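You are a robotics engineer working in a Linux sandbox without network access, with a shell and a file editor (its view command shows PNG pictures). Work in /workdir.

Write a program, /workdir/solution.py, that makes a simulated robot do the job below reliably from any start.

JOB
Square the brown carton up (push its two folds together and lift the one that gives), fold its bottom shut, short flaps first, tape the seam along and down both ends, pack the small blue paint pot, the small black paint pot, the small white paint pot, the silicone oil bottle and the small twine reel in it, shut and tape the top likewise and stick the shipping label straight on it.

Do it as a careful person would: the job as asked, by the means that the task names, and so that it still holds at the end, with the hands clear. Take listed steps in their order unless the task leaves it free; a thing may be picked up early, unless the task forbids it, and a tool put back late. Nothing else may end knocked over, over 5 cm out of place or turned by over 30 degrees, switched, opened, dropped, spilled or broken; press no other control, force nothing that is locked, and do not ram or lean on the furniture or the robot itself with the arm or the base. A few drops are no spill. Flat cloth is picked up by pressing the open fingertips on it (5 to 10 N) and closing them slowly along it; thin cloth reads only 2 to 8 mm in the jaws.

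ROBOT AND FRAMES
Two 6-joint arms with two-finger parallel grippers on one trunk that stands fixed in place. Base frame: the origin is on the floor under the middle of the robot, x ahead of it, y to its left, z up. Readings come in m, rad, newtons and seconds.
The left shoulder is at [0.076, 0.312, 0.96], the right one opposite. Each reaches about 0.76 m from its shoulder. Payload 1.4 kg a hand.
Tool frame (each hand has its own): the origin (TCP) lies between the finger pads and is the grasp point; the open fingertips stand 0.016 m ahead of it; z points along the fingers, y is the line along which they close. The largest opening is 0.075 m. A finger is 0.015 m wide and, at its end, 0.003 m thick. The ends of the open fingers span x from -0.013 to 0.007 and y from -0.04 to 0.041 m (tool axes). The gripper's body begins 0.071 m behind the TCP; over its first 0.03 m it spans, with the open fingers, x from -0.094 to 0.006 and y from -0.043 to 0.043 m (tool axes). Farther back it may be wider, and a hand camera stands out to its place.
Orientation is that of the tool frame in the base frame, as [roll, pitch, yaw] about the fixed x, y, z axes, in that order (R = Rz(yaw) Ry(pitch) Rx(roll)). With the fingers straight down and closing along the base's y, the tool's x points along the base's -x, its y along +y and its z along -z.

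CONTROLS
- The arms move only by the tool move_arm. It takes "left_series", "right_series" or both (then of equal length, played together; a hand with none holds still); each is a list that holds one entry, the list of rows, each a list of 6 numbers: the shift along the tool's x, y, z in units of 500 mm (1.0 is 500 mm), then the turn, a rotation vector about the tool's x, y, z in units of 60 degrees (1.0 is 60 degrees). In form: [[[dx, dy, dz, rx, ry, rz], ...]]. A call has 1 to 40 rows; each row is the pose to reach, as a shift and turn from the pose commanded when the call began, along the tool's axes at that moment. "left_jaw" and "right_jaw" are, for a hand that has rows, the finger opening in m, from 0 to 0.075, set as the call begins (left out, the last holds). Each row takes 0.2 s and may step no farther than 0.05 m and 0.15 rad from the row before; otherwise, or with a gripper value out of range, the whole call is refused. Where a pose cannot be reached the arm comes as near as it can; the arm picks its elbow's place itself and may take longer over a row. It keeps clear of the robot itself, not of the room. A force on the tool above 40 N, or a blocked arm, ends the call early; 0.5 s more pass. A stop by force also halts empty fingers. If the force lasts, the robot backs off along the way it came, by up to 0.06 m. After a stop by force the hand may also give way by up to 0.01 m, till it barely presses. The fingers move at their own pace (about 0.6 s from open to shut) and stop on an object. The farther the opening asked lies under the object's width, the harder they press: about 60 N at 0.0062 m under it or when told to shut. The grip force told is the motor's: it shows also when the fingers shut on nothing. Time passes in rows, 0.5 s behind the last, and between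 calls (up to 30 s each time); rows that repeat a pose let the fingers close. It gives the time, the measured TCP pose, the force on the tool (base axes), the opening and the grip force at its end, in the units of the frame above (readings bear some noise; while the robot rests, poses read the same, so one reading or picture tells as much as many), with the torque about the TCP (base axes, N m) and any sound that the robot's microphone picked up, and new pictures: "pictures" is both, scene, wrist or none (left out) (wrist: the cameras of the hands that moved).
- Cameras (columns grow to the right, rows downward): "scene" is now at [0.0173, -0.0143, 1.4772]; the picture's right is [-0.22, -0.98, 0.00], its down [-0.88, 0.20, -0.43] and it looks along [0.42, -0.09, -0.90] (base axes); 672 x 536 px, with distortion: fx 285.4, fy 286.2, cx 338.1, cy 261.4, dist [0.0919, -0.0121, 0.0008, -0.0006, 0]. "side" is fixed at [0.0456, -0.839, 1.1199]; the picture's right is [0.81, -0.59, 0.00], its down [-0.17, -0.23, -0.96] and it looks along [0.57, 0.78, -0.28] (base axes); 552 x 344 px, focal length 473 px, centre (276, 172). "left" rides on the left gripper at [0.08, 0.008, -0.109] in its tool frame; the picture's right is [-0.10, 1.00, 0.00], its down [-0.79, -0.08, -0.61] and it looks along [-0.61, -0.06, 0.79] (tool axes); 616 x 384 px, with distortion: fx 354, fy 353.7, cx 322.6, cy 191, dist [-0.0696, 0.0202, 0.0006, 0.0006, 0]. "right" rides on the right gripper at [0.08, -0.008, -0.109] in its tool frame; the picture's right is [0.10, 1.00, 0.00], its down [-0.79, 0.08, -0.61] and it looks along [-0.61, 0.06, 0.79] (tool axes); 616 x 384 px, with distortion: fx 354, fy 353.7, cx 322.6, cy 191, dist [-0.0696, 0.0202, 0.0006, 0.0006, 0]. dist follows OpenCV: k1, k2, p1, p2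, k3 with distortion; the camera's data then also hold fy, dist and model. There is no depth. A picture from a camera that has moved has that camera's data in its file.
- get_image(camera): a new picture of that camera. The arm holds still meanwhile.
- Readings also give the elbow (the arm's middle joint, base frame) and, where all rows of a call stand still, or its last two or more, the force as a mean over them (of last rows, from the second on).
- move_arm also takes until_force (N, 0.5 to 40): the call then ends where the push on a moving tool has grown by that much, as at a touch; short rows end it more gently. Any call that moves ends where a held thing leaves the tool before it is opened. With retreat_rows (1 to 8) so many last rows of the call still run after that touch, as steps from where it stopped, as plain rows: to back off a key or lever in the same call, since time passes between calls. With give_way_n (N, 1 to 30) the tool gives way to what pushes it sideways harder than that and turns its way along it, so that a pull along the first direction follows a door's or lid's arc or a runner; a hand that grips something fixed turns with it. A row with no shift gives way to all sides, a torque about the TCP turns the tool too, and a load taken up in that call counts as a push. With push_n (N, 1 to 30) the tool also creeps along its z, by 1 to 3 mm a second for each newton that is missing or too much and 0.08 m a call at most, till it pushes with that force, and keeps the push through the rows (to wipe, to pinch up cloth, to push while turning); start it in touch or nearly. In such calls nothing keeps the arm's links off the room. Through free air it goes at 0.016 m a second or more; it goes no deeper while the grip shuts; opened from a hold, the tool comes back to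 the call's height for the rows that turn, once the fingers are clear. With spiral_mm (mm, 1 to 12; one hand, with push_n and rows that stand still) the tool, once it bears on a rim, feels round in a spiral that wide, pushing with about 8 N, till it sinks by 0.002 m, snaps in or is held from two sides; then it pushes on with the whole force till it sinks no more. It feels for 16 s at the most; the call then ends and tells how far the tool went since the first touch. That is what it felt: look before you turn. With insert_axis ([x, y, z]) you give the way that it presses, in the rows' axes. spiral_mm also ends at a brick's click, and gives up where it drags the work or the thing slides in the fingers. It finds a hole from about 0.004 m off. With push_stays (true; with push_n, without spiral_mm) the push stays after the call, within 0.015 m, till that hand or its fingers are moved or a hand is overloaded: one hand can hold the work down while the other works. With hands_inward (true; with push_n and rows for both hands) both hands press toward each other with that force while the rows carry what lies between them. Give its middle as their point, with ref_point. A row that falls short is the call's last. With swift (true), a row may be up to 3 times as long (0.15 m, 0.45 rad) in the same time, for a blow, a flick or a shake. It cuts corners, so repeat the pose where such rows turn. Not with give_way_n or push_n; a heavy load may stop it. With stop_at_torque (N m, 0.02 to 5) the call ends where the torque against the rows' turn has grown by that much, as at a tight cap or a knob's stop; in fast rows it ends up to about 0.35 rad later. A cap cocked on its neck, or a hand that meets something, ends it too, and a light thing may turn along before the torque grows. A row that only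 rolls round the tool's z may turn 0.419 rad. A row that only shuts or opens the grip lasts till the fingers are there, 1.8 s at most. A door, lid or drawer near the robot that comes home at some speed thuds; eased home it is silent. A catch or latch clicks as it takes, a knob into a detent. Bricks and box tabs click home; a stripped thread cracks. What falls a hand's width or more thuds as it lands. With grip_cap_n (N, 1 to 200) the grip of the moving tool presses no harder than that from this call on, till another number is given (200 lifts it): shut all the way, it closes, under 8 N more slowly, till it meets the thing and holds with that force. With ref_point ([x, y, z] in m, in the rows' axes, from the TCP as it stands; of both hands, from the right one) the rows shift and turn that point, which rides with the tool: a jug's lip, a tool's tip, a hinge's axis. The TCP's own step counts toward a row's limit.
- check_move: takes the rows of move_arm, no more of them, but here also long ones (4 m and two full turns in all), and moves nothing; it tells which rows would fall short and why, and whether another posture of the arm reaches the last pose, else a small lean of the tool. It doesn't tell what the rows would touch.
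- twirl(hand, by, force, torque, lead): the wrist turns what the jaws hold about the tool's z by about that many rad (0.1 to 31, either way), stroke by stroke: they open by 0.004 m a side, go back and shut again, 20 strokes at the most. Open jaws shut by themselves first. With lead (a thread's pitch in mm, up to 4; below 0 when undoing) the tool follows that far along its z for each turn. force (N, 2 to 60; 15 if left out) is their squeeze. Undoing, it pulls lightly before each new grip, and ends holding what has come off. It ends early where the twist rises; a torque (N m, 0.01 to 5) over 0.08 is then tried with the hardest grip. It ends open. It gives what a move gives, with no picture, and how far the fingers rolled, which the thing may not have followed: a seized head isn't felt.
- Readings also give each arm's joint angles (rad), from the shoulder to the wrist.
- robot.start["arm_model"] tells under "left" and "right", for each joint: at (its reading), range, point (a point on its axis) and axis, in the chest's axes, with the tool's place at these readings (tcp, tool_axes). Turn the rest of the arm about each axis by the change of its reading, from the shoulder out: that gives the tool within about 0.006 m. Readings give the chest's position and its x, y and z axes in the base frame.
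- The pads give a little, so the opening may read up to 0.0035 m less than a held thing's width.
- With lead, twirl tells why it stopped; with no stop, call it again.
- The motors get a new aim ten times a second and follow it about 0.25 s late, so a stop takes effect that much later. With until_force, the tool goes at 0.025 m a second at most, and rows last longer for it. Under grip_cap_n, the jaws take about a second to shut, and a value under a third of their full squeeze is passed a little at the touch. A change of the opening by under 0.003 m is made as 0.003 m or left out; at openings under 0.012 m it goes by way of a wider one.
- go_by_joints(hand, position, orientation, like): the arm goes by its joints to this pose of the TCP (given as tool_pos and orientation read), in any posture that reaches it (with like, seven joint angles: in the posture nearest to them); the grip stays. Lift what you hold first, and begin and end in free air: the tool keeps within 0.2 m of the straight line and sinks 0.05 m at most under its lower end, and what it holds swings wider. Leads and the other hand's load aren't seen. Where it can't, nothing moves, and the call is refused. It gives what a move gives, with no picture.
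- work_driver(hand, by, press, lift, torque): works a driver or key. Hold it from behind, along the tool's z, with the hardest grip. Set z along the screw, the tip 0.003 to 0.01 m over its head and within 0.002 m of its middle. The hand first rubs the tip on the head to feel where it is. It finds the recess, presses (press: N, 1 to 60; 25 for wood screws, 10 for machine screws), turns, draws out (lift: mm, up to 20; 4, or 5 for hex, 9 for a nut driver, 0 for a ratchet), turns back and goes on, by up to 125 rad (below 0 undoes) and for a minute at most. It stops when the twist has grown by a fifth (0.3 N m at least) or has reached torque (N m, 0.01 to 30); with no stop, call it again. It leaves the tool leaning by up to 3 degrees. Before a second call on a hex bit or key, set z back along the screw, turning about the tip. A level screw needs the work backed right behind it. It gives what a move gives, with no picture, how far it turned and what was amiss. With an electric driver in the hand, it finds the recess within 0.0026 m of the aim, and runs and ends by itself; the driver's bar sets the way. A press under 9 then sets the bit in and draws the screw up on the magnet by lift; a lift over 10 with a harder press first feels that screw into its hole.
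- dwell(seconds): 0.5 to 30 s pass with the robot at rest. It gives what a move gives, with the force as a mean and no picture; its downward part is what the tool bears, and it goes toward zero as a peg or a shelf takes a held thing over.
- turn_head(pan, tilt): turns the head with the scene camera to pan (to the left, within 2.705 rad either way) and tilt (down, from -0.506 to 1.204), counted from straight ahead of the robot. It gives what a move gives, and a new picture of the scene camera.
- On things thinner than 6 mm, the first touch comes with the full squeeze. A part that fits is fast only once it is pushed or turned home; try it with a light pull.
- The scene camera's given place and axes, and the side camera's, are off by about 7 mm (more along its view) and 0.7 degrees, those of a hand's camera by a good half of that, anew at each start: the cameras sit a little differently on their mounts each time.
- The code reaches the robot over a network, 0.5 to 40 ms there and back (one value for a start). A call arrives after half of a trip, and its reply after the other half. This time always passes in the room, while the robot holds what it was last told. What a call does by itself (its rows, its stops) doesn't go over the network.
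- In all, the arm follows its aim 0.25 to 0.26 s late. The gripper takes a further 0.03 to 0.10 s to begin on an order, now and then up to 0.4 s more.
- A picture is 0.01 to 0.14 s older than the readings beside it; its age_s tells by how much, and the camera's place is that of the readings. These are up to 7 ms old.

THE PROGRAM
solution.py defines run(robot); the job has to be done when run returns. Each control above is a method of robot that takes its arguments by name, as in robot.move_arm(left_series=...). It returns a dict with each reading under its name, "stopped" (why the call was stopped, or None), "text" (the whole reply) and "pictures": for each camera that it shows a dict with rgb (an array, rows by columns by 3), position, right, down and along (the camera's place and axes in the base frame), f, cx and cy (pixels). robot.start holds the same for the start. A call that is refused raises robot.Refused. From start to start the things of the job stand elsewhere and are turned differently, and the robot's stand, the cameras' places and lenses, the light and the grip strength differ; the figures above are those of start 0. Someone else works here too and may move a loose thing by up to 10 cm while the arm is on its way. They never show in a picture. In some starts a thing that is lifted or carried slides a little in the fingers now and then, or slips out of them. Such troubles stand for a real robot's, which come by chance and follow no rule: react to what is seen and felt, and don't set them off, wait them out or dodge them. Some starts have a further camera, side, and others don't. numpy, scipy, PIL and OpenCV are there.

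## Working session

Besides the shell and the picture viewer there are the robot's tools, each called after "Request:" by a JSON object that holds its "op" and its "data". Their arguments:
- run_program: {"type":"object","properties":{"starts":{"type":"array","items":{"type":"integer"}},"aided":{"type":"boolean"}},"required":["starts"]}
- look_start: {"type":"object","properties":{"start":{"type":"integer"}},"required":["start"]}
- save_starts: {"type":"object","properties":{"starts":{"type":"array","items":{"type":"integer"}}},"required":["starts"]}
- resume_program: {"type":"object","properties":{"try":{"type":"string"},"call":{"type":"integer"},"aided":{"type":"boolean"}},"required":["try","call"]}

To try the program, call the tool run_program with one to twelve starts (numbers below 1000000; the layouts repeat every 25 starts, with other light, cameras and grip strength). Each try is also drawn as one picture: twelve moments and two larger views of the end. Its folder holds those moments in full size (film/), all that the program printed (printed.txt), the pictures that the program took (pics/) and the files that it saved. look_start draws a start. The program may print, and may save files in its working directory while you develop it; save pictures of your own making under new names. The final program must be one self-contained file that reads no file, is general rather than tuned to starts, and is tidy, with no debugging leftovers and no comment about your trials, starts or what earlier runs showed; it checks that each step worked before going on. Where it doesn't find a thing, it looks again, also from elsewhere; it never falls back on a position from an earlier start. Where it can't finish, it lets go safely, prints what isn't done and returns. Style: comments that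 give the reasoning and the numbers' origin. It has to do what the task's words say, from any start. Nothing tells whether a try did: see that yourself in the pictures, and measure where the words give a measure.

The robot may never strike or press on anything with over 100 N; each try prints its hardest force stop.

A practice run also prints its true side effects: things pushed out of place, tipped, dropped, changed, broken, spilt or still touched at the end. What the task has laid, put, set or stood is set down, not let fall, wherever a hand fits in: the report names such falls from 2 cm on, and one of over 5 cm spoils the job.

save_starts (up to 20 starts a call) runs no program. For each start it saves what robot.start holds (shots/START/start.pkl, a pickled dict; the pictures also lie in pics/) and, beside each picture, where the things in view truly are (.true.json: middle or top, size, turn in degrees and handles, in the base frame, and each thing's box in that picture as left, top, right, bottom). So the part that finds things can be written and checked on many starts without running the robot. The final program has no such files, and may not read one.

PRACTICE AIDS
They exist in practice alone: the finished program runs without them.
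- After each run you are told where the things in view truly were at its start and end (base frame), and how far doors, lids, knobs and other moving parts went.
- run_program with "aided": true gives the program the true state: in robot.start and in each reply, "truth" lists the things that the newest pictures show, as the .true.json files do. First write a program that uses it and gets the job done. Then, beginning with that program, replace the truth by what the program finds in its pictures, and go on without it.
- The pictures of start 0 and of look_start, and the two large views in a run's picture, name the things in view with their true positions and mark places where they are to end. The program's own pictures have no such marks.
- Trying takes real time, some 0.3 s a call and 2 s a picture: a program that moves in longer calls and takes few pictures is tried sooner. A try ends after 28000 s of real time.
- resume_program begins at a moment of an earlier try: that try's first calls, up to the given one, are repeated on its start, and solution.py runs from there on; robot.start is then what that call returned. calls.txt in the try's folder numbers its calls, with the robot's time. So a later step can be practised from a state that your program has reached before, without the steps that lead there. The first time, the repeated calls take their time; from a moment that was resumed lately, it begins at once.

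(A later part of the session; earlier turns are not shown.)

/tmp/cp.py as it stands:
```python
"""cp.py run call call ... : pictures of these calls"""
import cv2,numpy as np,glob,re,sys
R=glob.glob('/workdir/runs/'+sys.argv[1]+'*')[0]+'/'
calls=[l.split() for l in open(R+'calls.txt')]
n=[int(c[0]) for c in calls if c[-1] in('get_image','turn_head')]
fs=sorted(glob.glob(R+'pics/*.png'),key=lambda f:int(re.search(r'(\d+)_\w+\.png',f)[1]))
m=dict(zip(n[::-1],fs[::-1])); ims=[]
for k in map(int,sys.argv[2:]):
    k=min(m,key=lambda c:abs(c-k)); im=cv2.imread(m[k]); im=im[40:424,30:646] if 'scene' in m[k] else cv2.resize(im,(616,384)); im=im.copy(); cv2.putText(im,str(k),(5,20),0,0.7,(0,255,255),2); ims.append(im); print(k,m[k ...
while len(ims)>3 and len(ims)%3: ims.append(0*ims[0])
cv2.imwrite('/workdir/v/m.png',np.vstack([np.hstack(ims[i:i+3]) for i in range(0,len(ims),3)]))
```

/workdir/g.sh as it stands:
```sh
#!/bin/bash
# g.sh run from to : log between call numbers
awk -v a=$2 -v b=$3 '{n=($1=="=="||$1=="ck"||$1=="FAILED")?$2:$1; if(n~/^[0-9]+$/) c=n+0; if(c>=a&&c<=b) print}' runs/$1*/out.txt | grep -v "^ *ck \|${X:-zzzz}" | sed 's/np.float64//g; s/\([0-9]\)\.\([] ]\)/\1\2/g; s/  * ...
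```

```bash
cd /workdir && python /tmp/cp.py 138_start138 291 294 314 317; ls runs/138_start138/film | head -20; sed -n '/^def touching/,/^class Load/p' src/p1_arm.py; grep -n "def aim" -A22 src/p1_arm.py src/p4_bench.py | head -80
```

```text
291 /workdir/runs/138_start138/pics/319_scene.png
294 /workdir/runs/138_start138/pics/322_scene.png
314 /workdir/runs/138_start138/pics/342_scene.png
317 /workdir/runs/138_start138/pics/345_scene.png
00_0s.png
01_119s.png
02_251s.png
03_369s.png
04_455s.png
05_493s.png
06_527s.png
07_562s.png
08_598s.png
09_622s.png
10_632s.png
11_658s.png
def touching(point, R, part=TIP):
    """The tool pose that puts this part of the hand on the point."""
    return frame(point - R @ part, R)


def finger_points(opening, side):
    return np.array([(x, side * (opening / 2 + y), z) for z, back, thick in FINGER
                     for x in np.linspace(back, HEEL[0], 2 + int(-back / 0.025))
                     for y in (0, thick)])


def hand_points(opening):
    return np.r_[finger_points(opening, 1), finger_points(opening, -1), HAND_BODY, HAND_CAMERA]


class Load:
src/p1_arm.py:187:def aim(heading, tilt, roll=0.0):
src/p1_arm.py-188-    """Fingers that lean by tilt from straight down toward a heading; roll 0: camera underneath."""
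src/p1_arm.py-189-    return Rz(heading) @ Ry(-tilt) @ np.diag([-1.0, 1.0, -1.0]) @ Rz(roll)
src/p1_arm.py-190-
src/p1_arm.py-191-
src/p1_arm.py-192-def touching(point, R, part=TIP):
src/p1_arm.py-193-    """The tool pose that puts this part of the hand on the point."""
src/p1_arm.py-194-    return frame(point - R @ part, R)
src/p1_arm.py-195-
src/p1_arm.py-196-
src/p1_arm.py-197-def finger_points(opening, side):
src/p1_arm.py-198-    return np.array([(x, side * (opening / 2 + y), z) for z, back, thick in FINGER
src/p1_arm.py-199-                     for x in np.linspace(back, HEEL[0], 2 + int(-back / 0.025))
src/p1_arm.py-200-                     for y in (0, thick)])
src/p1_arm.py-201-
src/p1_arm.py-202-
src/p1_arm.py-203-def hand_points(opening):
src/p1_arm.py-204-    return np.r_[finger_points(opening, 1), finger_points(opening, -1), HAND_BODY, HAND_CAMERA]
src/p1_arm.py-205-
src/p1_arm.py-206-
src/p1_arm.py-207-class Load:
src/p1_arm.py-208-    """What a hand carries: balls that hold it, its weight and its middle, in tool axes."""
src/p1_arm.py-209-
--
src/p4_bench.py:79:    def aim(self, heading, tilt, roll=0.0):
src/p4_bench.py-80-        return self.pose[:3, :3] @ aim(heading, tilt, roll)
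src/p4_bench.py-81-
src/p4_bench.py-82-    def flap(self, side, angle=0.0):
src/p4_bench.py-83-        """A frame in the middle of a flap's crease: z along the flap, x out of its outer face."""
src/p4_bench.py-84-        return self.pose @ carton_wall(side, self.square) @ frame(UP * self.rim, Ry(-angle))
src/p4_bench.py-85-
src/p4_bench.py-86-    def way_down(self, side, last):
src/p4_bench.py-87-        """Angles 8 degrees apart for a finger that folds a flap, from well outside of it."""
src/p4_bench.py-88-        return range(last, int(self.flaps[side]) - 16, -8)[::-1]
src/p4_bench.py-89-
src/p4_bench.py-90-    def folding(self, side, angle, R, place, reach=0.056, edges=SHUT_EDGES):
src/p4_bench.py-91-        """The tool pose in which a finger holds a flap at this angle, at a place along its crease.
src/p4_bench.py-92-
src/p4_bench.py-93-        At first the finger's slanting edge bears on the flap's free edge, which presses the carton
src/p4_bench.py-94-        down and keeps it from sliding. Once the flap lies along the finger, the tip takes over.
src/p4_bench.py-95-        """
src/p4_bench.py-96-        flap, runs = self.flap(side, angle), edges[:, 1] - edges[:, 0]
src/p4_bench.py-97-        seen = runs @ R.T @ self.flap(side)[:3, :3]
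src/p4_bench.py-98-        slants = np.degrees(np.arctan2(-seen[:, 0], seen[:, 2]))
src/p4_bench.py-99-        k = slants.argmax()
src/p4_bench.py-100-        if angle >= slants[k]:
src/p4_bench.py-101-            return touching(app(flap, [0, place, reach]), R, edges[k, 0])
```

View /workdir/runs/138_start138/film.png

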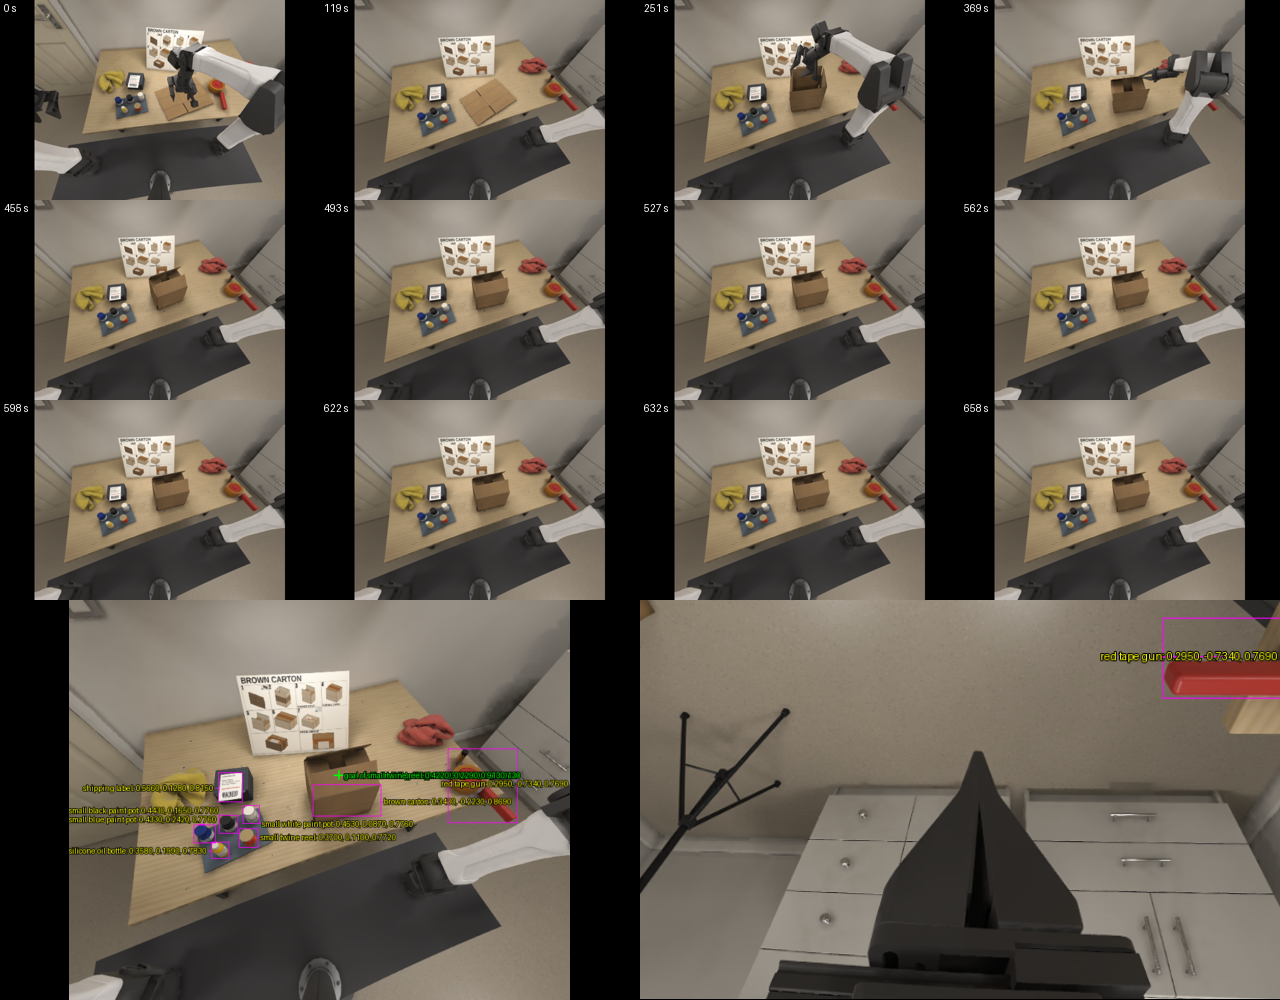

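View /workdir/v/m.png

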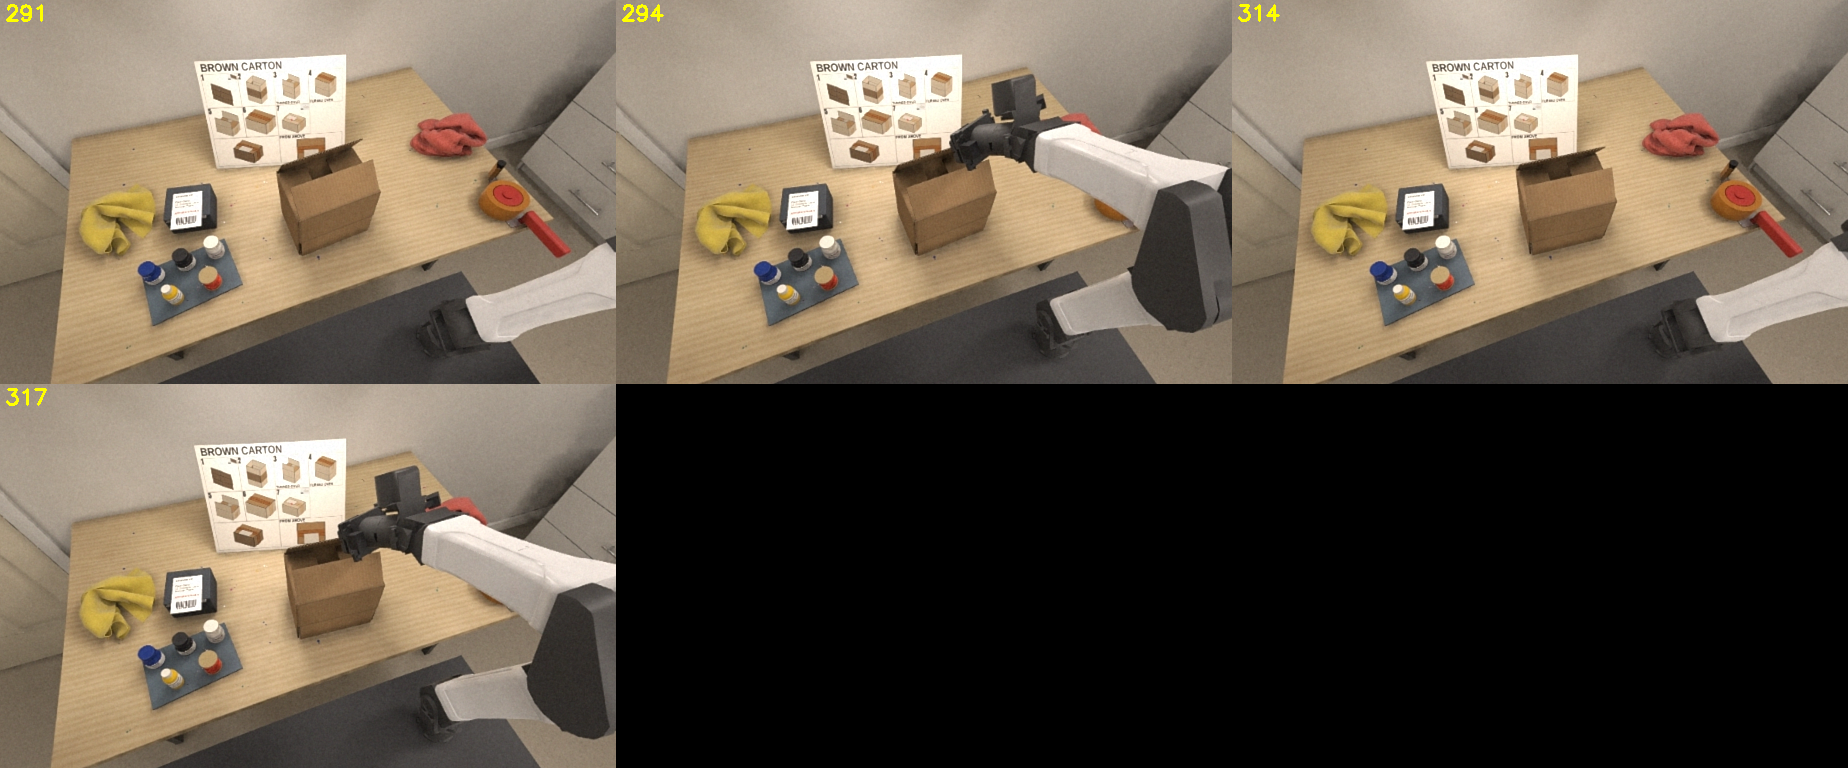

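```bash
cd /workdir && grep -h -A4 "bar lean" runs/13[6-8]_*/out.txt | grep "bar\|STOP" | cut -c1-120 | head -70; sed -n '/^FINGER/,/^HAND_BALLS/p;/^TIP/,/^HEEL/p' src/p1_arm.py | head -40
```

```text
   bar lean (20, 55) [0.205 0.153]
    301 bar r [ 67. -53. 193.] o0 F[1. 0. 8.]
   bar lean (20, 55) [0.172 0.153]
    815 bar r [ 65. -54. 114.] o0 F[-3. -1.  9.]
   bar lean (20, 55) [0.271 0.153]
    296 bar r [ 66. -55. 192.] o0 F[2. 0. 8.]
   bar lean (20, 55) [0.374 0.126]
    806 bar r [ 65. -53. 113.] o0 F[-1.  0.  9.]
   bar lean (20, 55) [0.224 0.153]
    288 bar r [ 69. -54. 192.] o0 F[2. 0. 7.]
   bar lean (20, 55) [0.237 0.144]
    898 bar r [ 66. -54. 112.] o0 F[-1.  0. 10.]
   bar lean (20, 55) [0.255 0.152]
    STOP 293 ['right'] stopped in row 1 (right hand): the arm was blocked (hand on something outside); the comman
    DEV 293 right 105mm 21deg [0.   0.04 0.04 0.27 0.03 0.03] 1 STOP
   bar lean (20, 55) [0.264 0.153]
    326 bar r [ 67. -54. 197.] o0 F[-1.  1.  8.]
   bar lean (20, 55) [0.369 0.146]
    871 bar r [ 67. -53. 115.] o0 F[-4.  0. 12.]
   bar lean (20, 55) [0.239 0.153]
    306 bar r [ 68. -57. 193.] o0 F[-0.  1.  8.]
   bar lean (20, 55) [0.338 0.153]
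    802 bar r [ 66. -53. 114.] o0 F[0. 2. 8.]
   bar lean (20, 55) [0.206 0.153]
    274 bar r [ 68. -55. 191.] o0 F[2. 1. 8.]
   bar lean (20, 55) [0.227 0.153]
    774 bar r [ 66. -54. 113.] o0 F[ 1. -1.  6.]
   bar lean (20, 55) [0.326 0.152]
    287 bar r [ 66. -53. 189.] o0 F[1. 1. 7.]
   bar lean (20, 55) [0.261 0.15 ]
    905 bar r [ 66. -55. 112.] o0 F[4. 2. 6.]
   bar lean (20, 55) [0.289 0.153]
    294 bar r [ 68. -56. 195.] o0 F[1. 0. 9.]
   bar lean (20, 55) [0.367 0.153]
    851 bar r [ 66. -55. 114.] o0 F[-2.  1.  8.]
   bar lean (20, 55) [0.184 0.153]
    306 bar r [ 68. -56. 195.] o0 F[-0.  1.  9.]
   bar lean (20, 55) [0.246 0.138]
    853 bar r [ 65. -53. 112.] o0 F[1. 1. 7.]
   bar lean (20, 55) [0.295 0.153]
    320 bar r [ 67. -55. 189.] o0 F[3. 1. 6.]
   bar lean (20, 55) [0.282 0.153]
    288 bar r [ 68. -55. 192.] o0 F[2. 1. 8.]
   bar lean (20, 55) [0.267 0.151]
    293 bar r [ 66. -54. 192.] o0 F[1. 1. 8.]
   bar lean (20, 55) [0.352 0.153]
    832 bar r [ 67. -54. 114.] o0 F[4. 2. 6.]
   bar lean (20, 55) [0.288 0.153]
    384 bar r [ 66. -54. 189.] o0 F[ 1. -1.  5.] bb=73 fb=72 lb=96 rb=97 lw=88 c[ 0.402 -0.214  0.869] t90
   bar lean (20, 55) [0.124 0.149]
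    346 bar r [ 67. -57. 192.] o0 F[ 1. -2. 11.]
   bar lean (20, 55) [0.316 0.105]
    860 bar r [ 66. -55. 114.] o0 F[-2.  1.  9.]
   bar lean (20, 55) [0.226 0.151]
    STOP 307 ['right'] stopped in row 1 (right hand): the arm was blocked (hand on something outside); the comman
    DEV 307 right 107mm 23deg [0.01 0.05 0.03 0.31 0.01 0.06] 1 STOP
   bar lean (20, 55) [0.269 0.152]
    341 bar r [ 67. -52. 195.] o0 F[3. 0. 8.]
   bar lean (20, 55) [0.251 0.153]
    STOP 300 ['right'] stopped in row 2 (right hand): the arm was blocked (hand on something outside); the comman
    DEV 300 right 106mm 20deg [0.   0.05 0.05 0.24 0.03 0.02] 2 STOP
   bar lean (20, 55) [0.35 0.15]
    STOP 323 ['right'] stopped in row 2 (right hand): the arm was blocked (hand on something outside); the comman
    DEV 323 right 78mm 14deg [-0.    0.06  0.04  0.14 -0.02  0.01] 2 STOP
   bar lean (20, 55) [0.349 0.151]
    STOP 343 ['right'] stopped in row 2 (right hand): the arm was blocked (hand on something outside); the comman
    DEV 343 right 88mm 16deg [ 0.    0.06  0.04  0.18 -0.    0.02] 2 STOP
   bar lean (20, 55) [0.357 0.15 ]
    STOP 363 ['right'] stopped in row 1 (right hand): the arm was blocked (hand on something outside); the comman
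    DEV 363 right 90mm 17deg [-0.    0.06  0.05  0.18 -0.    0.02] 1 STOP
TIP = np.array([-0.003, 0.0, 0.016])
HEEL = np.array([0.006, 0.0, 0.016])
FINGER = np.array([(0.016, -0.012, 0.003), (0.008, -0.017, 0.005), (0.0, -0.022, 0.007),
                   (-0.01, -0.03, 0.01), (-0.02, -0.038, 0.012), (-0.03, -0.048, 0.015),
                   (-0.04, -0.058, 0.018), (-0.05, -0.075, 0.023), (-0.058, -0.097, 0.028),
                   (-0.071, -0.097, 0.028)])
HAND_BODY = np.array(
    [(x, y, z) for x in (-0.088, -0.057, -0.025, 0.006) for y in (-0.043, 0, 0.043)
     for z in (-0.073, -0.087)]
    + [(-0.044 + 0.03 * np.cos(a), 0.03 * np.sin(a), z) for a in np.arange(8) * np.pi / 4
       for z in (-0.105, -0.125, -0.145)]
    + [(-0.095, y, -0.108) for y in (-0.015, 0.015)])
HAND_CAMERA = np.array(
    [(x, 0, -0.112) for x in (0.01, 0.035, 0.06)]
    + [(0.086 + x, y, -0.117 + z) for x, z in ((0.017, 0), (-0.017, 0), (0, 0.017), (0, -0.017))
       for y in (-0.02, 0.02)])
# Balls (x, y, z, radius) that hold the hand, and the radii of those along the links.
HAND_BALLS = np.array([(-0.005, 0, -0.01, 0.03), (-0.04, 0, -0.07, 0.06), (-0.044, 0, -0.12, 0.045),
```

```bash
cd /workdir && grep -h -A1 "^Could not" runs/1[23][0-9]_*/out.txt | grep -v "^--" | paste - - | sed "s/FAILED [0-9]*//; s/:[0-9]*'/'/g; s/Could not [^:]*: //; s/a move ended early: stopped in row [0-9]* //" | cut -c1-60,100-260 | awk '{print}' | sort | uniq -c | sort -rn | head -50 | cut -c1-230
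```

```text
     24 the tape does not cover the seam.	 ['tape_half', 'check_tape
     15 the tape gun is not to be seen.	 ['tape_half', 'move_gun', '
     13 (right hand): the arm was blocked (hand on something outsideed one.	 ['tape_half', 'hold_flaps', 'press_flaps', 'lead', 'play']
     12 the tape gun is not to be seen.	 ['tape_half', 'take_gun', '
      8 the carton is not to be seen.	 ['take_stock', 'see_flaps', '
      7 the carton is not to be seen.	 ['square_up', 'locate_lying',
      7 (right hand): the held thing left the tool; the commanded pof', 'travel', 'play']
      6 the label is still on its feeder.	 ['stick_label', 'take_lab
      6 the fingers missed the gun's handle.	 ['tape_half', 'move_gu
      4 the oil bottle is not to be seen.	 ['<lambda>', 'pack', 'loc
      4 the left arm finds no way to [ 0.31 -0.28  0.89].	 ['turn_rowring', 'approach', 'hover', 'travel']
      3 the carton is not to be seen.	 ['take_stock', 'see_which_way
      3 the carton has not come upright.	 ['turn_over']
      2 the long flaps do not go down.	 ['tape_half', 'hold_flaps', 
      2 the flat carton does not slide to its place.	 ['square_up', 
      2 the fingers missed the black paint pot.	 ['<lambda>', 'pack'
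      2 the carton is not to be seen.	 ['take_stock', 'see_open_cart
      2 a move ended early: row 1 (row 1: the arm would meet the robad.	 ['<lambda>', 'pack', 'place_carton', 'place_carton', 'wring', 'approach', 'hover', 'travel', 'play', 'play', 'play']
      2 (right hand): the held thing left the tool; the commanded pof', 'take_gun', 'go', 'play']
      1 the tape does not run down the end.	 ['tape_half', 'check_ta
      1 the flap has slipped past the fingers.	 ['fold_flaps', '<lam
      1 the carton is not to be seen.	 ['turn_over', 'see_which_way_
      1 the carton is not to be seen.	 ['fold_flaps', 'place_carton'ck', 'find']
      1 the carton is not to be seen.	 ['fold_flaps', 'fold_near_fla
      1 the carton has tilted instead of opening.	 ['square_up', 'pu
      1 it does not stay in its place.	 ['make_room', 'move_gun', 'c
      1 a move ended early: row 1 (row 1: the arm would meet the robd.	 ['<lambda>', 'pack', 'place_carton', 'place_carton', 'wring', 'approach', 'hover', 'travel', 'play', 'play', 'play']
      1 a move ended early: row 1 (row 1: the arm would meet the robad.	 ['<lambda>', 'pack', 'place_carton', 'place_carton', 'wring', 'lead', 'play', 'play', 'play']
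      1 a flap does not go down.	 ['fold_flaps', 'fold_near_flap', '
      1 (right hand): the held thing left the tool; the commanded pof', 'move_gun', 'carry_gun', 'take_gun', 'go', 'play']
      1 (right hand): the held thing left the tool; the commanded pof', 'lead', 'play']
      1 (right hand): the force on the tool passed its limit at 40 N; the commanded pose is now the measured one.	 ['square_up', 'push_folds', 'play']
      1 (left hand): the held thing left the tool; the commanded pos, 'pack', 'relay', 'take_item', 'go', 'play']
      1 (left hand): the held thing left the tool; the commanded pos, 'pack', 'relay', 'set_down', 'travel', 'play']
      1 (left hand): the force on the tool passed its limit at 40 N  the commanded pose is now the measured one.	 ['tape_half', 'travel', 'play']
      1 (left hand): the force on the tool passed its limit at 40 N  the commanded pose is now the measured one.	 ['square_up', 'push_folds', 'lead', 'play']
```

```bash
cd /workdir && W=200 ./g.sh 138_start128 30 175; sed -n '/def slide_flat/,/def stand_up/p' src/p5_job.py
```

```text
 37 see tape gun [0.357 -0.58] -10 0.99 0.83 1.2 e 
 37 see label [0.534 -0.021] -10 0.62 0.54 1.2 e [-1 2 0] -1 
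 37 see blue paint pot [0.426 0.113] 0 1.00 0.90 1.6 e [-5 3] 0 
 37 see black paint pot [0.403 0.038] 0 1.00 0.85 1.7 e [-7 3] 0 
 37 see white paint pot [0.387 -0.038] 0 0.97 0.86 1.8 e [-2 2] 0 
 37 see oil bottle [0.344 0.104] 0 0.88 0.62 1.6 e [-1 4] 0 
 37 see twine reel [0.317 0.016] 0 1.00 0.79 1.0 e [-4 3] 0 
== 37 t83 (97s) make room
 39 see tape gun [0.357 -0.579] -10 0.99 0.83 1.2 e 
 carry 0 0 [-1 0] [0.22 -0.75] 0 [0.24 0.11]
 40 see tape gun [0.357 -0.58] -10 0.99 0.83 1.2 e 
 42 see tape gun [0.358 -0.583] -9 0.81 0.67 0.5 e [-2 3 0] 0 
 57 see tape gun [0.217 -0.745] -1 1.00 0.78 1.7 e [-3 6 0] -1 
 rest [0.22 -0.75] 0 flat [0.43 -0.255] 20 ((-80, 42, 90), array([0.489, 0.011])) ((26, 45, 90), array([0.285, 0.044])) home [0.453 -0.228]
== 57 t117 (147s) square the carton up
 58 C [0.366 -0.208] 3 [2] 0.99 0.95 0.6 e [-4 3] 0 
 59 C [0.366 -0.208] 3 [2] 0.99 0.95 0.6 e [-4 3] 0 
 61 C [0.366 -0.208] 3 [2] 0.98 0.68 0.6 e [-4 3] 0 lw=2
 68 C [0.441 -0.247] 10 [2] 1.00 0.95 0.6 e [-5 4] 0 
 69 C [0.441 -0.247] 10 [2] 1.00 0.95 0.6 e [-5 4] 0 
 71 C [0.441 -0.248] 10 [2] 1.00 0.70 0.6 e [-5 3] 0 lw=2
 78 C [0.431 -0.25] 13 [2] 1.00 0.95 0.6 e [-5 4] 0 
 79 C [0.431 -0.25] 13 [2] 0.99 0.95 0.6 e [-5 4] 0 
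 81 C [0.431 -0.25] 13 [2] 1.00 0.70 0.6 e [-5 4] 0 lw=2
 88 C [0.426 -0.255] 17 [2] 1.00 0.95 0.6 e [-4 3] 0 
 leans (-80, 42, 90) -0.12 [0.44 0.006] 26 45 90 [0.516 0.033]
 89 C [0.425 -0.255] 17 [2] 1.00 0.95 0.6 e [-5 3] 0 
 92 C [0.426 -0.256] 17 [2] 0.98 0.85 0.7 e [-4 2] 0 lw=2
 96 F4 a0 l [-6 97 9] o0 F[0 -0 1] r [-4 -262 5] o9 F[2 -7 4]
 97 F12 a0 l [-20 55 47] o0 F[1 0 0] r [-9 -206 5] o9 F[1 -6 3]
 98 F12 a12 l [-20 55 48] o0 F[-1 0 -0] r [-10 -190 33] o9 F[1 -3 -2]
 99 F6 a20 l [-15 74 28] o0 F[-0 -1 1] r [-1 -200 55] o9 F[-2 2 0]
 100 F2 a40 l [-12 93 10] o0 F[-0 -1 3] r [-0 -204 98] o9 F[1 -2 1]
 104 85 l [-11 93 10] o0 F[-1 -0 2] r [-1 -117 154] o9 F[2 -1 0]
 105 top l [-11 93 10] o0 F[-0 -1 2] r [-24 -97 133] o9 F[1 -1 -1]
 107 free r [-25 -96 132] o9 F[0 0 1]
 108 over r [-24 1 95] o9 F[-0 0 0]
 109 back r [-13 -83 144] o9 F[-2 1 0]
 110 off r [-1 -111 231] o9 F[-1 0 -1]
 112 UNSURE carton [0.423 -0.257] 16 [80] 0.01 0.27 9.0 e [31 -72] 15 
 112 UNSURE carton [0.33 -0.215] 37 [81] 0.17 0.60 2.8 e [-62 -30] 36 
 113 UNSURE carton [0.329 -0.211] 28 [80] 0.15 0.61 2.4 e [-63 -26] 27 
 115 UNSURE carton [0.343 -0.228] 2 [83] 0.29 0.61 4.2 e [-49 -43] 1 
 117 UNSURE carton [0.324 -0.213] 28 [81] 0.16 0.60 3.0 e [-68 -28] 27 
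Could not square the carton up: the carton is not to be seen.
FAILED 117 ['square_up:1841', 'locate_lying:1288', 'track:1269', 'find:1255']
 121 C [0.388 -0.182] 1 [2] 0.99 0.95 0.6 e [-4 3] 0 
 upright 0.61 1.44
 122 C [0.388 -0.182] 1 [2] 0.99 0.95 0.6 e [-4 3] 0 
 123 C [0.388 -0.182] 1 [2] 1.00 0.95 0.6 e [-4 3] 0 
 125 C [0.388 -0.182] 0 [2] 0.99 0.70 0.6 e [-4 3] -1 lw=2
 132 C [0.439 -0.246] 11 [2] 1.00 0.95 0.6 e [-5 4] 0 
 133 C [0.44 -0.246] 11 [2] 1.00 0.95 0.6 e [-4 4] 0 
 135 C [0.44 -0.247] 10 [2] 1.00 0.70 0.6 e [-4 3] -1 lw=2
 142 C [0.43 -0.25] 15 [2] 1.00 0.95 0.6 e [-5 4] 0 
 leans (-70, 48, 90) -0.12 [0.541 0.007] 35 45 90 [0.313 0.039]
 143 C [0.43 -0.25] 15 [2] 1.00 0.95 0.6 e [-5 4] 0 
 146 C [0.43 -0.251] 15 [2] 0.98 0.87 0.7 e [-5 3] 0 lw=2
 150 F4 a0 l [-4 103 5] o0 F[-2 5 3] r [-1 -271 5] o7 F[3 -8 3]
 151 F12 a0 l [-3 107 2] o0 F[-4 13 4] r [1 -274 4] o7 F[4 -16 2]
 152 F12 a12 l [-3 108 1] o0 F[-6 15 6] r [1 -273 34] o7 F[4 -15 0]
 153 F6 a20 l [-3 105 4] o0 F[-5 10 7] r [2 -268 55] o7 F[3 -11 0]
 154 F2 a40 l [-1 105 5] o0 F[-4 5 7] r [6 -255 102] o7 F[2 -7 2]
 158 85 l [-5 107 -1] o0 F[-1 2 3] r [-1 -117 152] o7 F[0 -0 0]
 159 top l [-5 107 -1] o0 F[-1 1 2] r [-21 -101 133] o7 F[0 -1 1]
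 161 free r [-21 -100 133] o7 F[-0 -1 1]
 162 over r [-22 -0 93] o7 F[-1 -1 1]
 163 back r [-11 -84 144] o7 F[-3 1 -1]
 164 off r [-1 -111 231] o7 F[-1 1 -0]
 166 SURE carton [0.436 -0.252] 16 [76] 0.60 0.66 0.9 e [-4 3] 1 
 166 UNSURE carton [0.403 -0.261] 16 [76] 0.53 0.72 2.1 e [-37 -6] 1 
 167 UNSURE carton [0.403 -0.261] 17 [76] 0.51 0.72 2.2 e [-37 -6] 2 
 169 UNSURE carton [0.406 -0.263] 17 [79] 0.50 0.73 2.0 e [-34 -8] 2 
 171 UNSURE carton [0.393 -0.263] 17 [74] 0.52 0.70 2.0 e [-47 -8] 2 
Could not square the carton up: the carton is not to be seen.
FAILED 171 ['square_up:1841', 'locate_lying:1288', 'track:1269', 'find:1255']
 175 C [0.435 -0.251] 15 [2] 1.00 0.95 0.6 e [-5 4] 0 
 upright 0.7 1.45
    def slide_flat(self):
        """Press the carton flat and slide it to its place; the open fingertips hold better than the bench."""
        arm, goal = self.right, self.flat_goal

        def fingers(flat, z, square=0.0):
            top = Rx(-square) @ [0, -2 * HALF_WIDTH, 0] + [0, 2 * HALF_WIDTH - 0.08, z]
            return touching(app(flat, top), flat[:3, :3] @ aim(0, 15))

        for _ in range(4):
            self.locate_lying()
            if apart(self.lying, goal) < 0.015 and abs(yaw_of(inv(goal) @ self.lying)) < 7 and self.square < 3:
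                return
            self.approach(self.locate_lying,
                          lambda: arm.travel(fingers(self.lying, 0.05, self.square), self.clutter(), jaw=0.075))
            start = self.lying
            arm.lead([fingers(start, 0.025, self.square)])
            arm.go(fingers(start, 0.007, self.square / 2), fingers(start, 0.007), push=-8 * UP, step=0.01)
            # The bench's friction takes about half of the push, and the carton turns less than the hand.
            push = 4 * (goal - start)[:3, 3] / max(apart(goal, start), 0.015) - 8 * UP
            end = fingers(goal, 0.007) @ frame(R=Rz(np.clip(yaw_of(inv(goal) @ start), -10, 10)))
            arm.go(blend(fingers(start, 0.007), end, 0.5), end, push=push, step=0.012)
            arm.lead([end], 4, push, step=0.012)
            arm.go(moved(arm.pose, UP * 0.06), step=0.015)
            # Its creases keep some of a bend that they have had.
            self.lying, self.square = goal, max(self.square - 10, 2)
            self.park(arm)
        if apart(self.locate_lying(), goal) > 0.03 or abs(yaw_of(inv(goal) @ self.lying)) > 15:
            raise Trouble('the flat carton does not slide to its place')

    def push_folds(self):
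        """Press the two folds together and lift the right one, which gives."""
        left, right = self.rig.arms
        (stop, merit), ((heading, tilt, roll), _) = (self.lean_at_fold(arm, self.lying) for arm in self.rig.arms)
        if VERBOSE: print('   leans', stop, round(merit, 2), np.round(left.chosen, 3), heading, tilt, roll, np.round(right.chosen, 3))  #dev
        if merit < -0.45:
            raise Trouble('the left hand has no room at its fold')

        def at_left(out, z):
            return touching(app(self.lying, [0, FLAT_FOLDS[0] + out, z]), self.lying[:3, :3] @ aim(*stop))

        def at_wall(angle, along, z=0.004):
            """The right fingertips that far along the right wall when it has risen by angle."""
            place = Rx(-angle) @ [0, -along, 0] + [0, -HALF_LENGTH, z]
            R = aim(heading, np.interp(angle, [40, 85, 135], [tilt, 35, 18]), roll)
            return touching(app(self.lying, place), self.lying[:3, :3] @ R)

        def hover():
            left.travel(at_left(0.011, 0.045), self.clutter(), 0)
            # The gap between the right fingertips takes the fold's edge.
            right.travel(at_wall(0, 0.172, 0.045), self.clutter(), 0.008)

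        self.approach(self.locate_lying, hover)
        self.rig.lead([(at_left(0.011, z), at_wall(0, 0.172, z)) for z in (0.025, 0.008, -0.002)])
        inward = self.lying[:3, 1]
        # The squeeze gives the friction that lifts the fold; as the wall rises it is eased off.
        for squeeze, angle in ((4, 0), (12, 0), (12, 12), (6, 20), (2, 40))[0 if self.square < 18 else 3:]:
            lift = inward * squeeze + UP * (1 if angle else -2)
            self.rig.play({left: [left.target(at_left(-0.001, 0.004), -inward * squeeze - 3 * UP)],
                           right: [right.target(at_wall(angle, 0.15 - angle / 13000), lift)]}, 0.012)
            trace(f'F{squeeze} a{angle}', self.lying)  #dev
        for angle in (55, 70, 85, 85):
            # The left hand may give way, and the carton slides with it.
            given = app(inv(self.lying) @ left.pose, TIP)[1] - FLAT_FOLDS[0] - 0.003
            self.lying = moved(self.lying, inward * max(given, 0))
            right.lead([at_wall(angle, 0.15)], 5, step=0.012)
        trace('85', self.lying)  #dev
        # If it has only tilted up, the folds are still 0.365 m apart instead of 0.27 m.
        if np.linalg.norm(app(left.pose, TIP) - app(right.pose, TIP)) > 0.305:
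            right.go(*[at_wall(angle, 0.16) for angle in (55, 30, 5)], step=0.015)
            raise Trouble('the carton has tilted instead of opening')
        # The creases spring back by 45 degrees, so they are opened that much too far. There the
        # left hand is in the way; a press on the fold keeps the carton from sliding without it.
        right.go(at_wall(90, 0.157), push=2 * inward - 9 * UP, step=0.012)
        trace('top', self.lying)  #dev
        left.go(at_left(0.02, 0.05), at_left(0.06, 0.17), step=0.02)
        self.park(left)
        trace('free', self.lying)  #dev
        right.go(*[at_wall(angle, 0.157) for angle in (105, 120, 135)], push=-9 * UP, step=0.012)
        trace('over', self.lying)  #dev
        # On the way back 4 N balance the creases' spring, which would else shoot the carton aside.
        right.go(*[at_wall(angle, 0.157) for angle in (125, 110, 98)], push=-4 * UP, step=0.015)
        trace('back', self.lying)  #dev
        right.go(at_wall(90, 0.175), at_wall(88, 0.23), step=0.012)
        trace('off', self.lying)  #dev

    def square_up(self):
        if self.carton is not None or self.square > 68:
            return
        if self.square < 18:
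            self.slide_flat()
        self.push_folds()
        self.square = 80.0
        self.park()
        self.locate_lying()
        if self.square < 68:
            raise Trouble('the carton is not square')

    def set_up(self):
        self.square_up()
        if self.carton is None:
            self.stand_up()

    def stand_up(self):
```

```bash
cd /workdir && for r in $(ls -d runs/*_start{3,28,53,78,128} 2>/dev/null | tail -8); do echo "# $r"; grep -m1 " rest \[" $r/out.txt | cut -c1-200; grep -m8 "leans\| F[0-9]* a[0-9]\| 85 l" $r/out.txt | sed 's/\([0-9]\)\.\([] ]\)/\1\2/g; s/  */ /g' | cut -c1-140; done; W=200 ./g.sh 138_start128 175 350 | grep "leans\|F[0-9]* a\|85 l\|SURE\|Could" | cut -c1-120
```

```text
# runs/126_start78
# runs/127_start78
# runs/128_start78
# runs/129_start78
# runs/130_start78
# runs/131_start78
# runs/132_start78
# runs/138_start128
  rest [ 0.22 -0.75] 0 flat [ 0.43  -0.255] 20 ((-80, 42, 90), array([0.489, 0.011])) ((26, 45, 90), array([0.285, 0.044])) home [ 0.453 -0.228]
 leans (-80, 42, 90) -0.12 [0.44 0.006] 26 45 90 [0.516 0.033]
 96 F4 a0 l [-6 97 9] o0 F[ 0 -0 1] r [ -4 -262 5] o9 F[ 2 -7 4]
 97 F12 a0 l [-20 55 47] o0 F[1 0 0] r [ -9 -206 5] o9 F[ 1 -6 3]
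 98 F12 a12 l [-20 55 48] o0 F[-1 0 -0] r [ -10 -190 33] o9 F[ 1 -3 -2]
 99 F6 a20 l [-15 74 28] o0 F[-0 -1 1] r [ -1 -200 55] o9 F[-2 2 0]
 100 F2 a40 l [-12 93 10] o0 F[-0 -1 3] r [ -0 -204 98] o9 F[ 1 -2 1]
 104 85 l [-11 93 10] o0 F[-1 -0 2] r [ -1 -117 154] o9 F[ 2 -1 0]
 leans (-70, 48, 90) -0.12 [0.541 0.007] 35 45 90 [0.313 0.039]
 leans (-70, 48, 90) -0.14 [0.549 0.005] 35 45 90 [0.166 0.039]
 184 F4 a0 l [-8 98 7] o0 F[-0 -0 0] r [-5 -247 4] o7 F[-3 -0 4]
 185 F12 a0 l [-26 57 44] o0 F[-0 1 -1] r [-11 -211 5] o7 F[-1 -6 2]
 186 F12 a12 l [-26 56 44] o0 F[-1 0 1] r [-7 -179 41] o7 F[3 -3 -2]
 187 F6 a20 l [-19 76 23] o0 F[0 -1 0] r [-1 -203 59] o7 F[1 0 -0]
 188 F2 a40 l [-13 92 10] o0 F[0 0 2] r [-1 -204 100] o7 F[2 -2 0]
 192 85 l [-12 93 9] o0 F[-0 0 1] r [-1 -118 154] o7 F[0 -1 -0]
 200 UNSURE carton [0.431 -0.254] 18 [78] 0.05 0.34 4.3 e [18 -60] 14 
 200 UNSURE carton [0.349 -0.219] 25 [78] 0.17 0.62 2.5 e [-64 -25] 21 
 201 UNSURE carton [0.351 -0.219] 34 [79] 0.16 0.62 2.4 e [-62 -25] 30 
 203 UNSURE carton [0.364 -0.232] 5 [82] 0.29 0.60 7.4 e [-49 -38] 1 
 205 UNSURE carton [0.349 -0.223] 37 [79] 0.18 0.61 2.9 e [-64 -29] 33 
Could not square the carton up: the carton is not to be seen.
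 leans (-70, 42, 90) -0.15 [0.529 0.003] 35 45 90 [0.361 0.041]
 228 F4 a0 l [-7 99 8] o0 F[-1 1 1] r [-2 -267 5] o8 F[2 -6 2]
 229 F12 a0 l [-22 52 44] o0 F[-1 1 -0] r [-14 -204 6] o8 F[0 -5 0]
 230 F12 a12 l [-22 51 45] o0 F[-0 0 -1] r [-15 -198 35] o8 F[2 -7 -1]
 231 F6 a20 l [-18 71 25] o0 F[0 1 0] r [-7 -203 53] o8 F[-0 -0 -1]
 232 F2 a40 l [-13 91 9] o0 F[1 -1 2] r [-1 -204 99] o8 F[0 -1 -0]
 236 85 l [-13 91 9] o0 F[0 -2 2] r [0 -118 153] o8 F[1 -2 1]
 244 UNSURE carton [0.433 -0.247] 14 [79] 0.04 0.28 6.7 e [25 -61] 14 
 244 UNSURE carton [0.342 -0.214] 35 [79] 0.17 0.60 2.7 e [-66 -28] 35 
 245 UNSURE carton [0.341 -0.21] 26 [81] 0.18 0.60 2.7 e [-67 -24] 26 
 247 UNSURE carton [0.353 -0.227] 1 [82] 0.28 0.60 7.3 e [-55 -41] 1 
 249 UNSURE carton [0.345 -0.219] 34 [80] 0.18 0.60 2.5 e [-63 -33] 34 
Could not square the carton up: the carton is not to be seen.
 leans (-80, 42, 90) -0.12 [0.427 0.005] 35 45 90 [0.163 0.038]
 283 F4 a0 l [-7 98 8] o0 F[-1 1 -0] r [-4 -261 5] o9 F[1 -8 5]
 284 F12 a0 l [-19 54 50] o0 F[-1 0 -1] r [-11 -218 5] o8 F[-2 -6 1]
 285 F12 a12 l [-19 54 49] o0 F[-0 2 -0] r [-15 -213 33] o8 F[1 -11 -1]
 286 F6 a20 l [-14 76 26] o0 F[-1 0 1] r [-5 -206 57] o9 F[3 -3 -1]
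 287 F2 a40 l [-10 95 9] o0 F[-0 -0 1] r [-1 -204 99] o9 F[-0 1 -0]
 291 85 l [-10 95 9] o0 F[-0 -0 2] r [-0 -117 154] o9 F[-0 -1 0]
 299 UNSURE carton [0.416 -0.253] 10 [80] 0.14 0.51 5.4 e [5 -49] 0 
 299 UNSURE carton [0.379 -0.208] 11 [69] 0.52 0.73 1.9 e [-32 -4] 1 
 300 UNSURE carton [0.38 -0.209] 12 [69] 0.51 0.72 2.1 e [-31 -5] 2 
 302 UNSURE carton [0.385 -0.212] 13 [73] 0.45 0.71 2.4 e [-26 -8] 3 
 304 UNSURE carton [0.382 -0.21] 13 [68] 0.45 0.69 2.7 e [-29 -6] 3 
Could not square the carton up: the carton is not to be seen.
 leans (-80, 42, 90) -0.07 [0.477 0.01] 26 45 90 [0.389 0.047]
 327 F4 a0 l [-6 97 10] o0 F[-0 -0 1] r [-4 -260 4] o7 F[0 -3 2]
 328 F12 a0 l [-17 55 51] o0 F[-0 0 0] r [-9 -206 5] o7 F[1 -5 1]
 329 F12 a12 l [-17 53 52] o0 F[0 -0 -0] r [-13 -203 29] o7 F[-1 -7 -0]
 330 F6 a20 l [-12 77 26] o0 F[-0 -1 -0] r [-3 -202 54] o7 F[-0 0 -0]
 331 F2 a40 l [-10 95 9] o0 F[-1 -1 2] r [-0 -203 98] o7 F[-1 0 -1]
 335 85 l [-10 95 9] o0 F[-1 -1 2] r [1 -118 153] o7 F[1 -0 -0]
 343 UNSURE carton [0.43 -0.252] 18 [77] 0.02 0.26 8.3 e [36 -62] 15 
 343 UNSURE carton [0.336 -0.218] 31 [82] 0.16 0.61 2.8 e [-58 -28] 28 
 344 UNSURE carton [0.338 -0.217] 31 [81] 0.16 0.61 2.5 e [-56 -27] 28 
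 346 UNSURE carton [0.353 -0.237] 4 [86] 0.29 0.61 6.4 e [-41 -47] 1 
 348 UNSURE carton [0.324 -0.214] 28 [78] 0.17 0.61 3.0 e [-70 -24] 25 
Could not square the carton up: the carton is not to be seen.
```

```bash
cd /workdir && python /tmp/cp.py 138_start128 92 112 146 166; sed -n '/def lean_at_fold/,/def carry_gun/p' src/p5_job.py
```

```text
92 /workdir/runs/138_start128/pics/109_scene.png
112 /workdir/runs/138_start128/pics/132_scene.png
146 /workdir/runs/138_start128/pics/167_scene.png
166 /workdir/runs/138_start128/pics/189_scene.png
    def lean_at_fold(self, arm, flat):
        """How a hand best leans (heading, tilt, roll) with its fingertips at its fold, and the merit.

        The hands lean outward by about 45 degrees, so that the walls can rise between them, and
        they should face the folds as squarely as their reach allows.
        """
        boxes = self.clutter('carton')
        if arm is self.left:
            y, best = FLAT_FOLDS[0] + 0.011, (-75, 42)
            leans = itertools.product(range(-90, -29, 10), range(30, 61, 6), (-90, 90))
            boxes.append(block(flat, WALL + 2 * FLAP, 2 * HALF_LENGTH, 2 * HALF_WIDTH))
        else:
            y, best = FLAT_FOLDS[1] - 0.017, (62, 45)
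            leans = itertools.product((26, 35, 44, 53, 62, 75), (38, 45), (90, -90))
        return arm.choose(leans, lambda lean: [touching(app(flat, [0, y, z]), flat[:3, :3] @ aim(*lean))
                                               for z in (0, 0.04)], boxes, behind=0,
                          cost=lambda lean: abs(lean[0] - best[0]) / 600 + abs(lean[1] - best[1]) / 300)

    def make_room(self):
        """Lay the gun out of the way, and choose where the carton is squared and where it stands."""
        self.park()
        if self.gun_rest is None:
            self.gun_rest = self.rest_for_gun()
        self.move_gun(self.gun_rest)

        def cost(flat):
            # The fingertips need bare bench at both folds; the items' mat goes up to 0.055 m beyond them.
            edge = min(app(flat, [0, y, 0])[0] for y in FLAT_FOLDS) - self.edge - 0.04
            mat = min(block(flat, WALL + 2 * FLAP, 2 * HALF_LENGTH, 1).distance(pose[:3, 3])
                      for pose in self.items.values()) - 0.07
            # Standing the carton up is easiest from x = 0.49, y = -0.18; nearer, the trunk is in the way.
            return (np.interp(flat[0, 3], [0.4, 0.43, 0.49, 0.52], [0.25, 0.05, 0, 0.03]) - 20 * min(0, edge, mat)
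                    + 0.2 * abs(flat[1, 3] + 0.18) + abs(yaw_of(flat)) / 600)

        places, least = itertools.product(np.arange(0.4, 0.53, 0.03), np.arange(-0.36, -0.17, 0.015),
                                          range(-20, 21, 10)), np.inf
        for flat in sorted((on_table(*place) for place in places if place[0] > self.edge + 0.08), key=cost):
            if cost(flat) < least:
                # The left hand counts more: it could knock an item over, the right one only nudge the gun.
                total = cost(flat) - 2 * self.lean_at_fold(self.left, flat)[1] - self.lean_at_fold(self.right, flat)[1]
                if total < least:
                    self.flat_goal, least = flat, total
        # Both hands reach all of the carton at y = -0.225. To turn, it needs a circle of 0.132 m beside the mat.
        y = min(-0.225, *(pose[1, 3] - 0.19 for pose in self.items.values()))
        # Farther to the right it has to stand nearer, for the left hand's reach.
        self.home = on_table(max(np.interp(y, [-0.29, -0.225], [0.41, 0.455]), self.edge + 0.092), y, 4)
        while self.feeder_box().distance(self.home[:3, 3] + [0.02, 0, 0.03]) < 0.15:
            self.home[1, 3] -= 0.005
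        if VERBOSE: print('  rest', self.gun_rest[:2, 3].round(2), round(yaw_of(self.gun_rest)), 'flat', self.flat_goal[:2, 3], round(yaw_of(self.flat_goal)), *[(self.lean_at_fold(a, self.flat_goal)[0], np.round(a.chosen, 3)) for a in self.rig.arms], 'home', self.home[:2, 3].round(3))  #dev

    def carry_gun(self, place):
```

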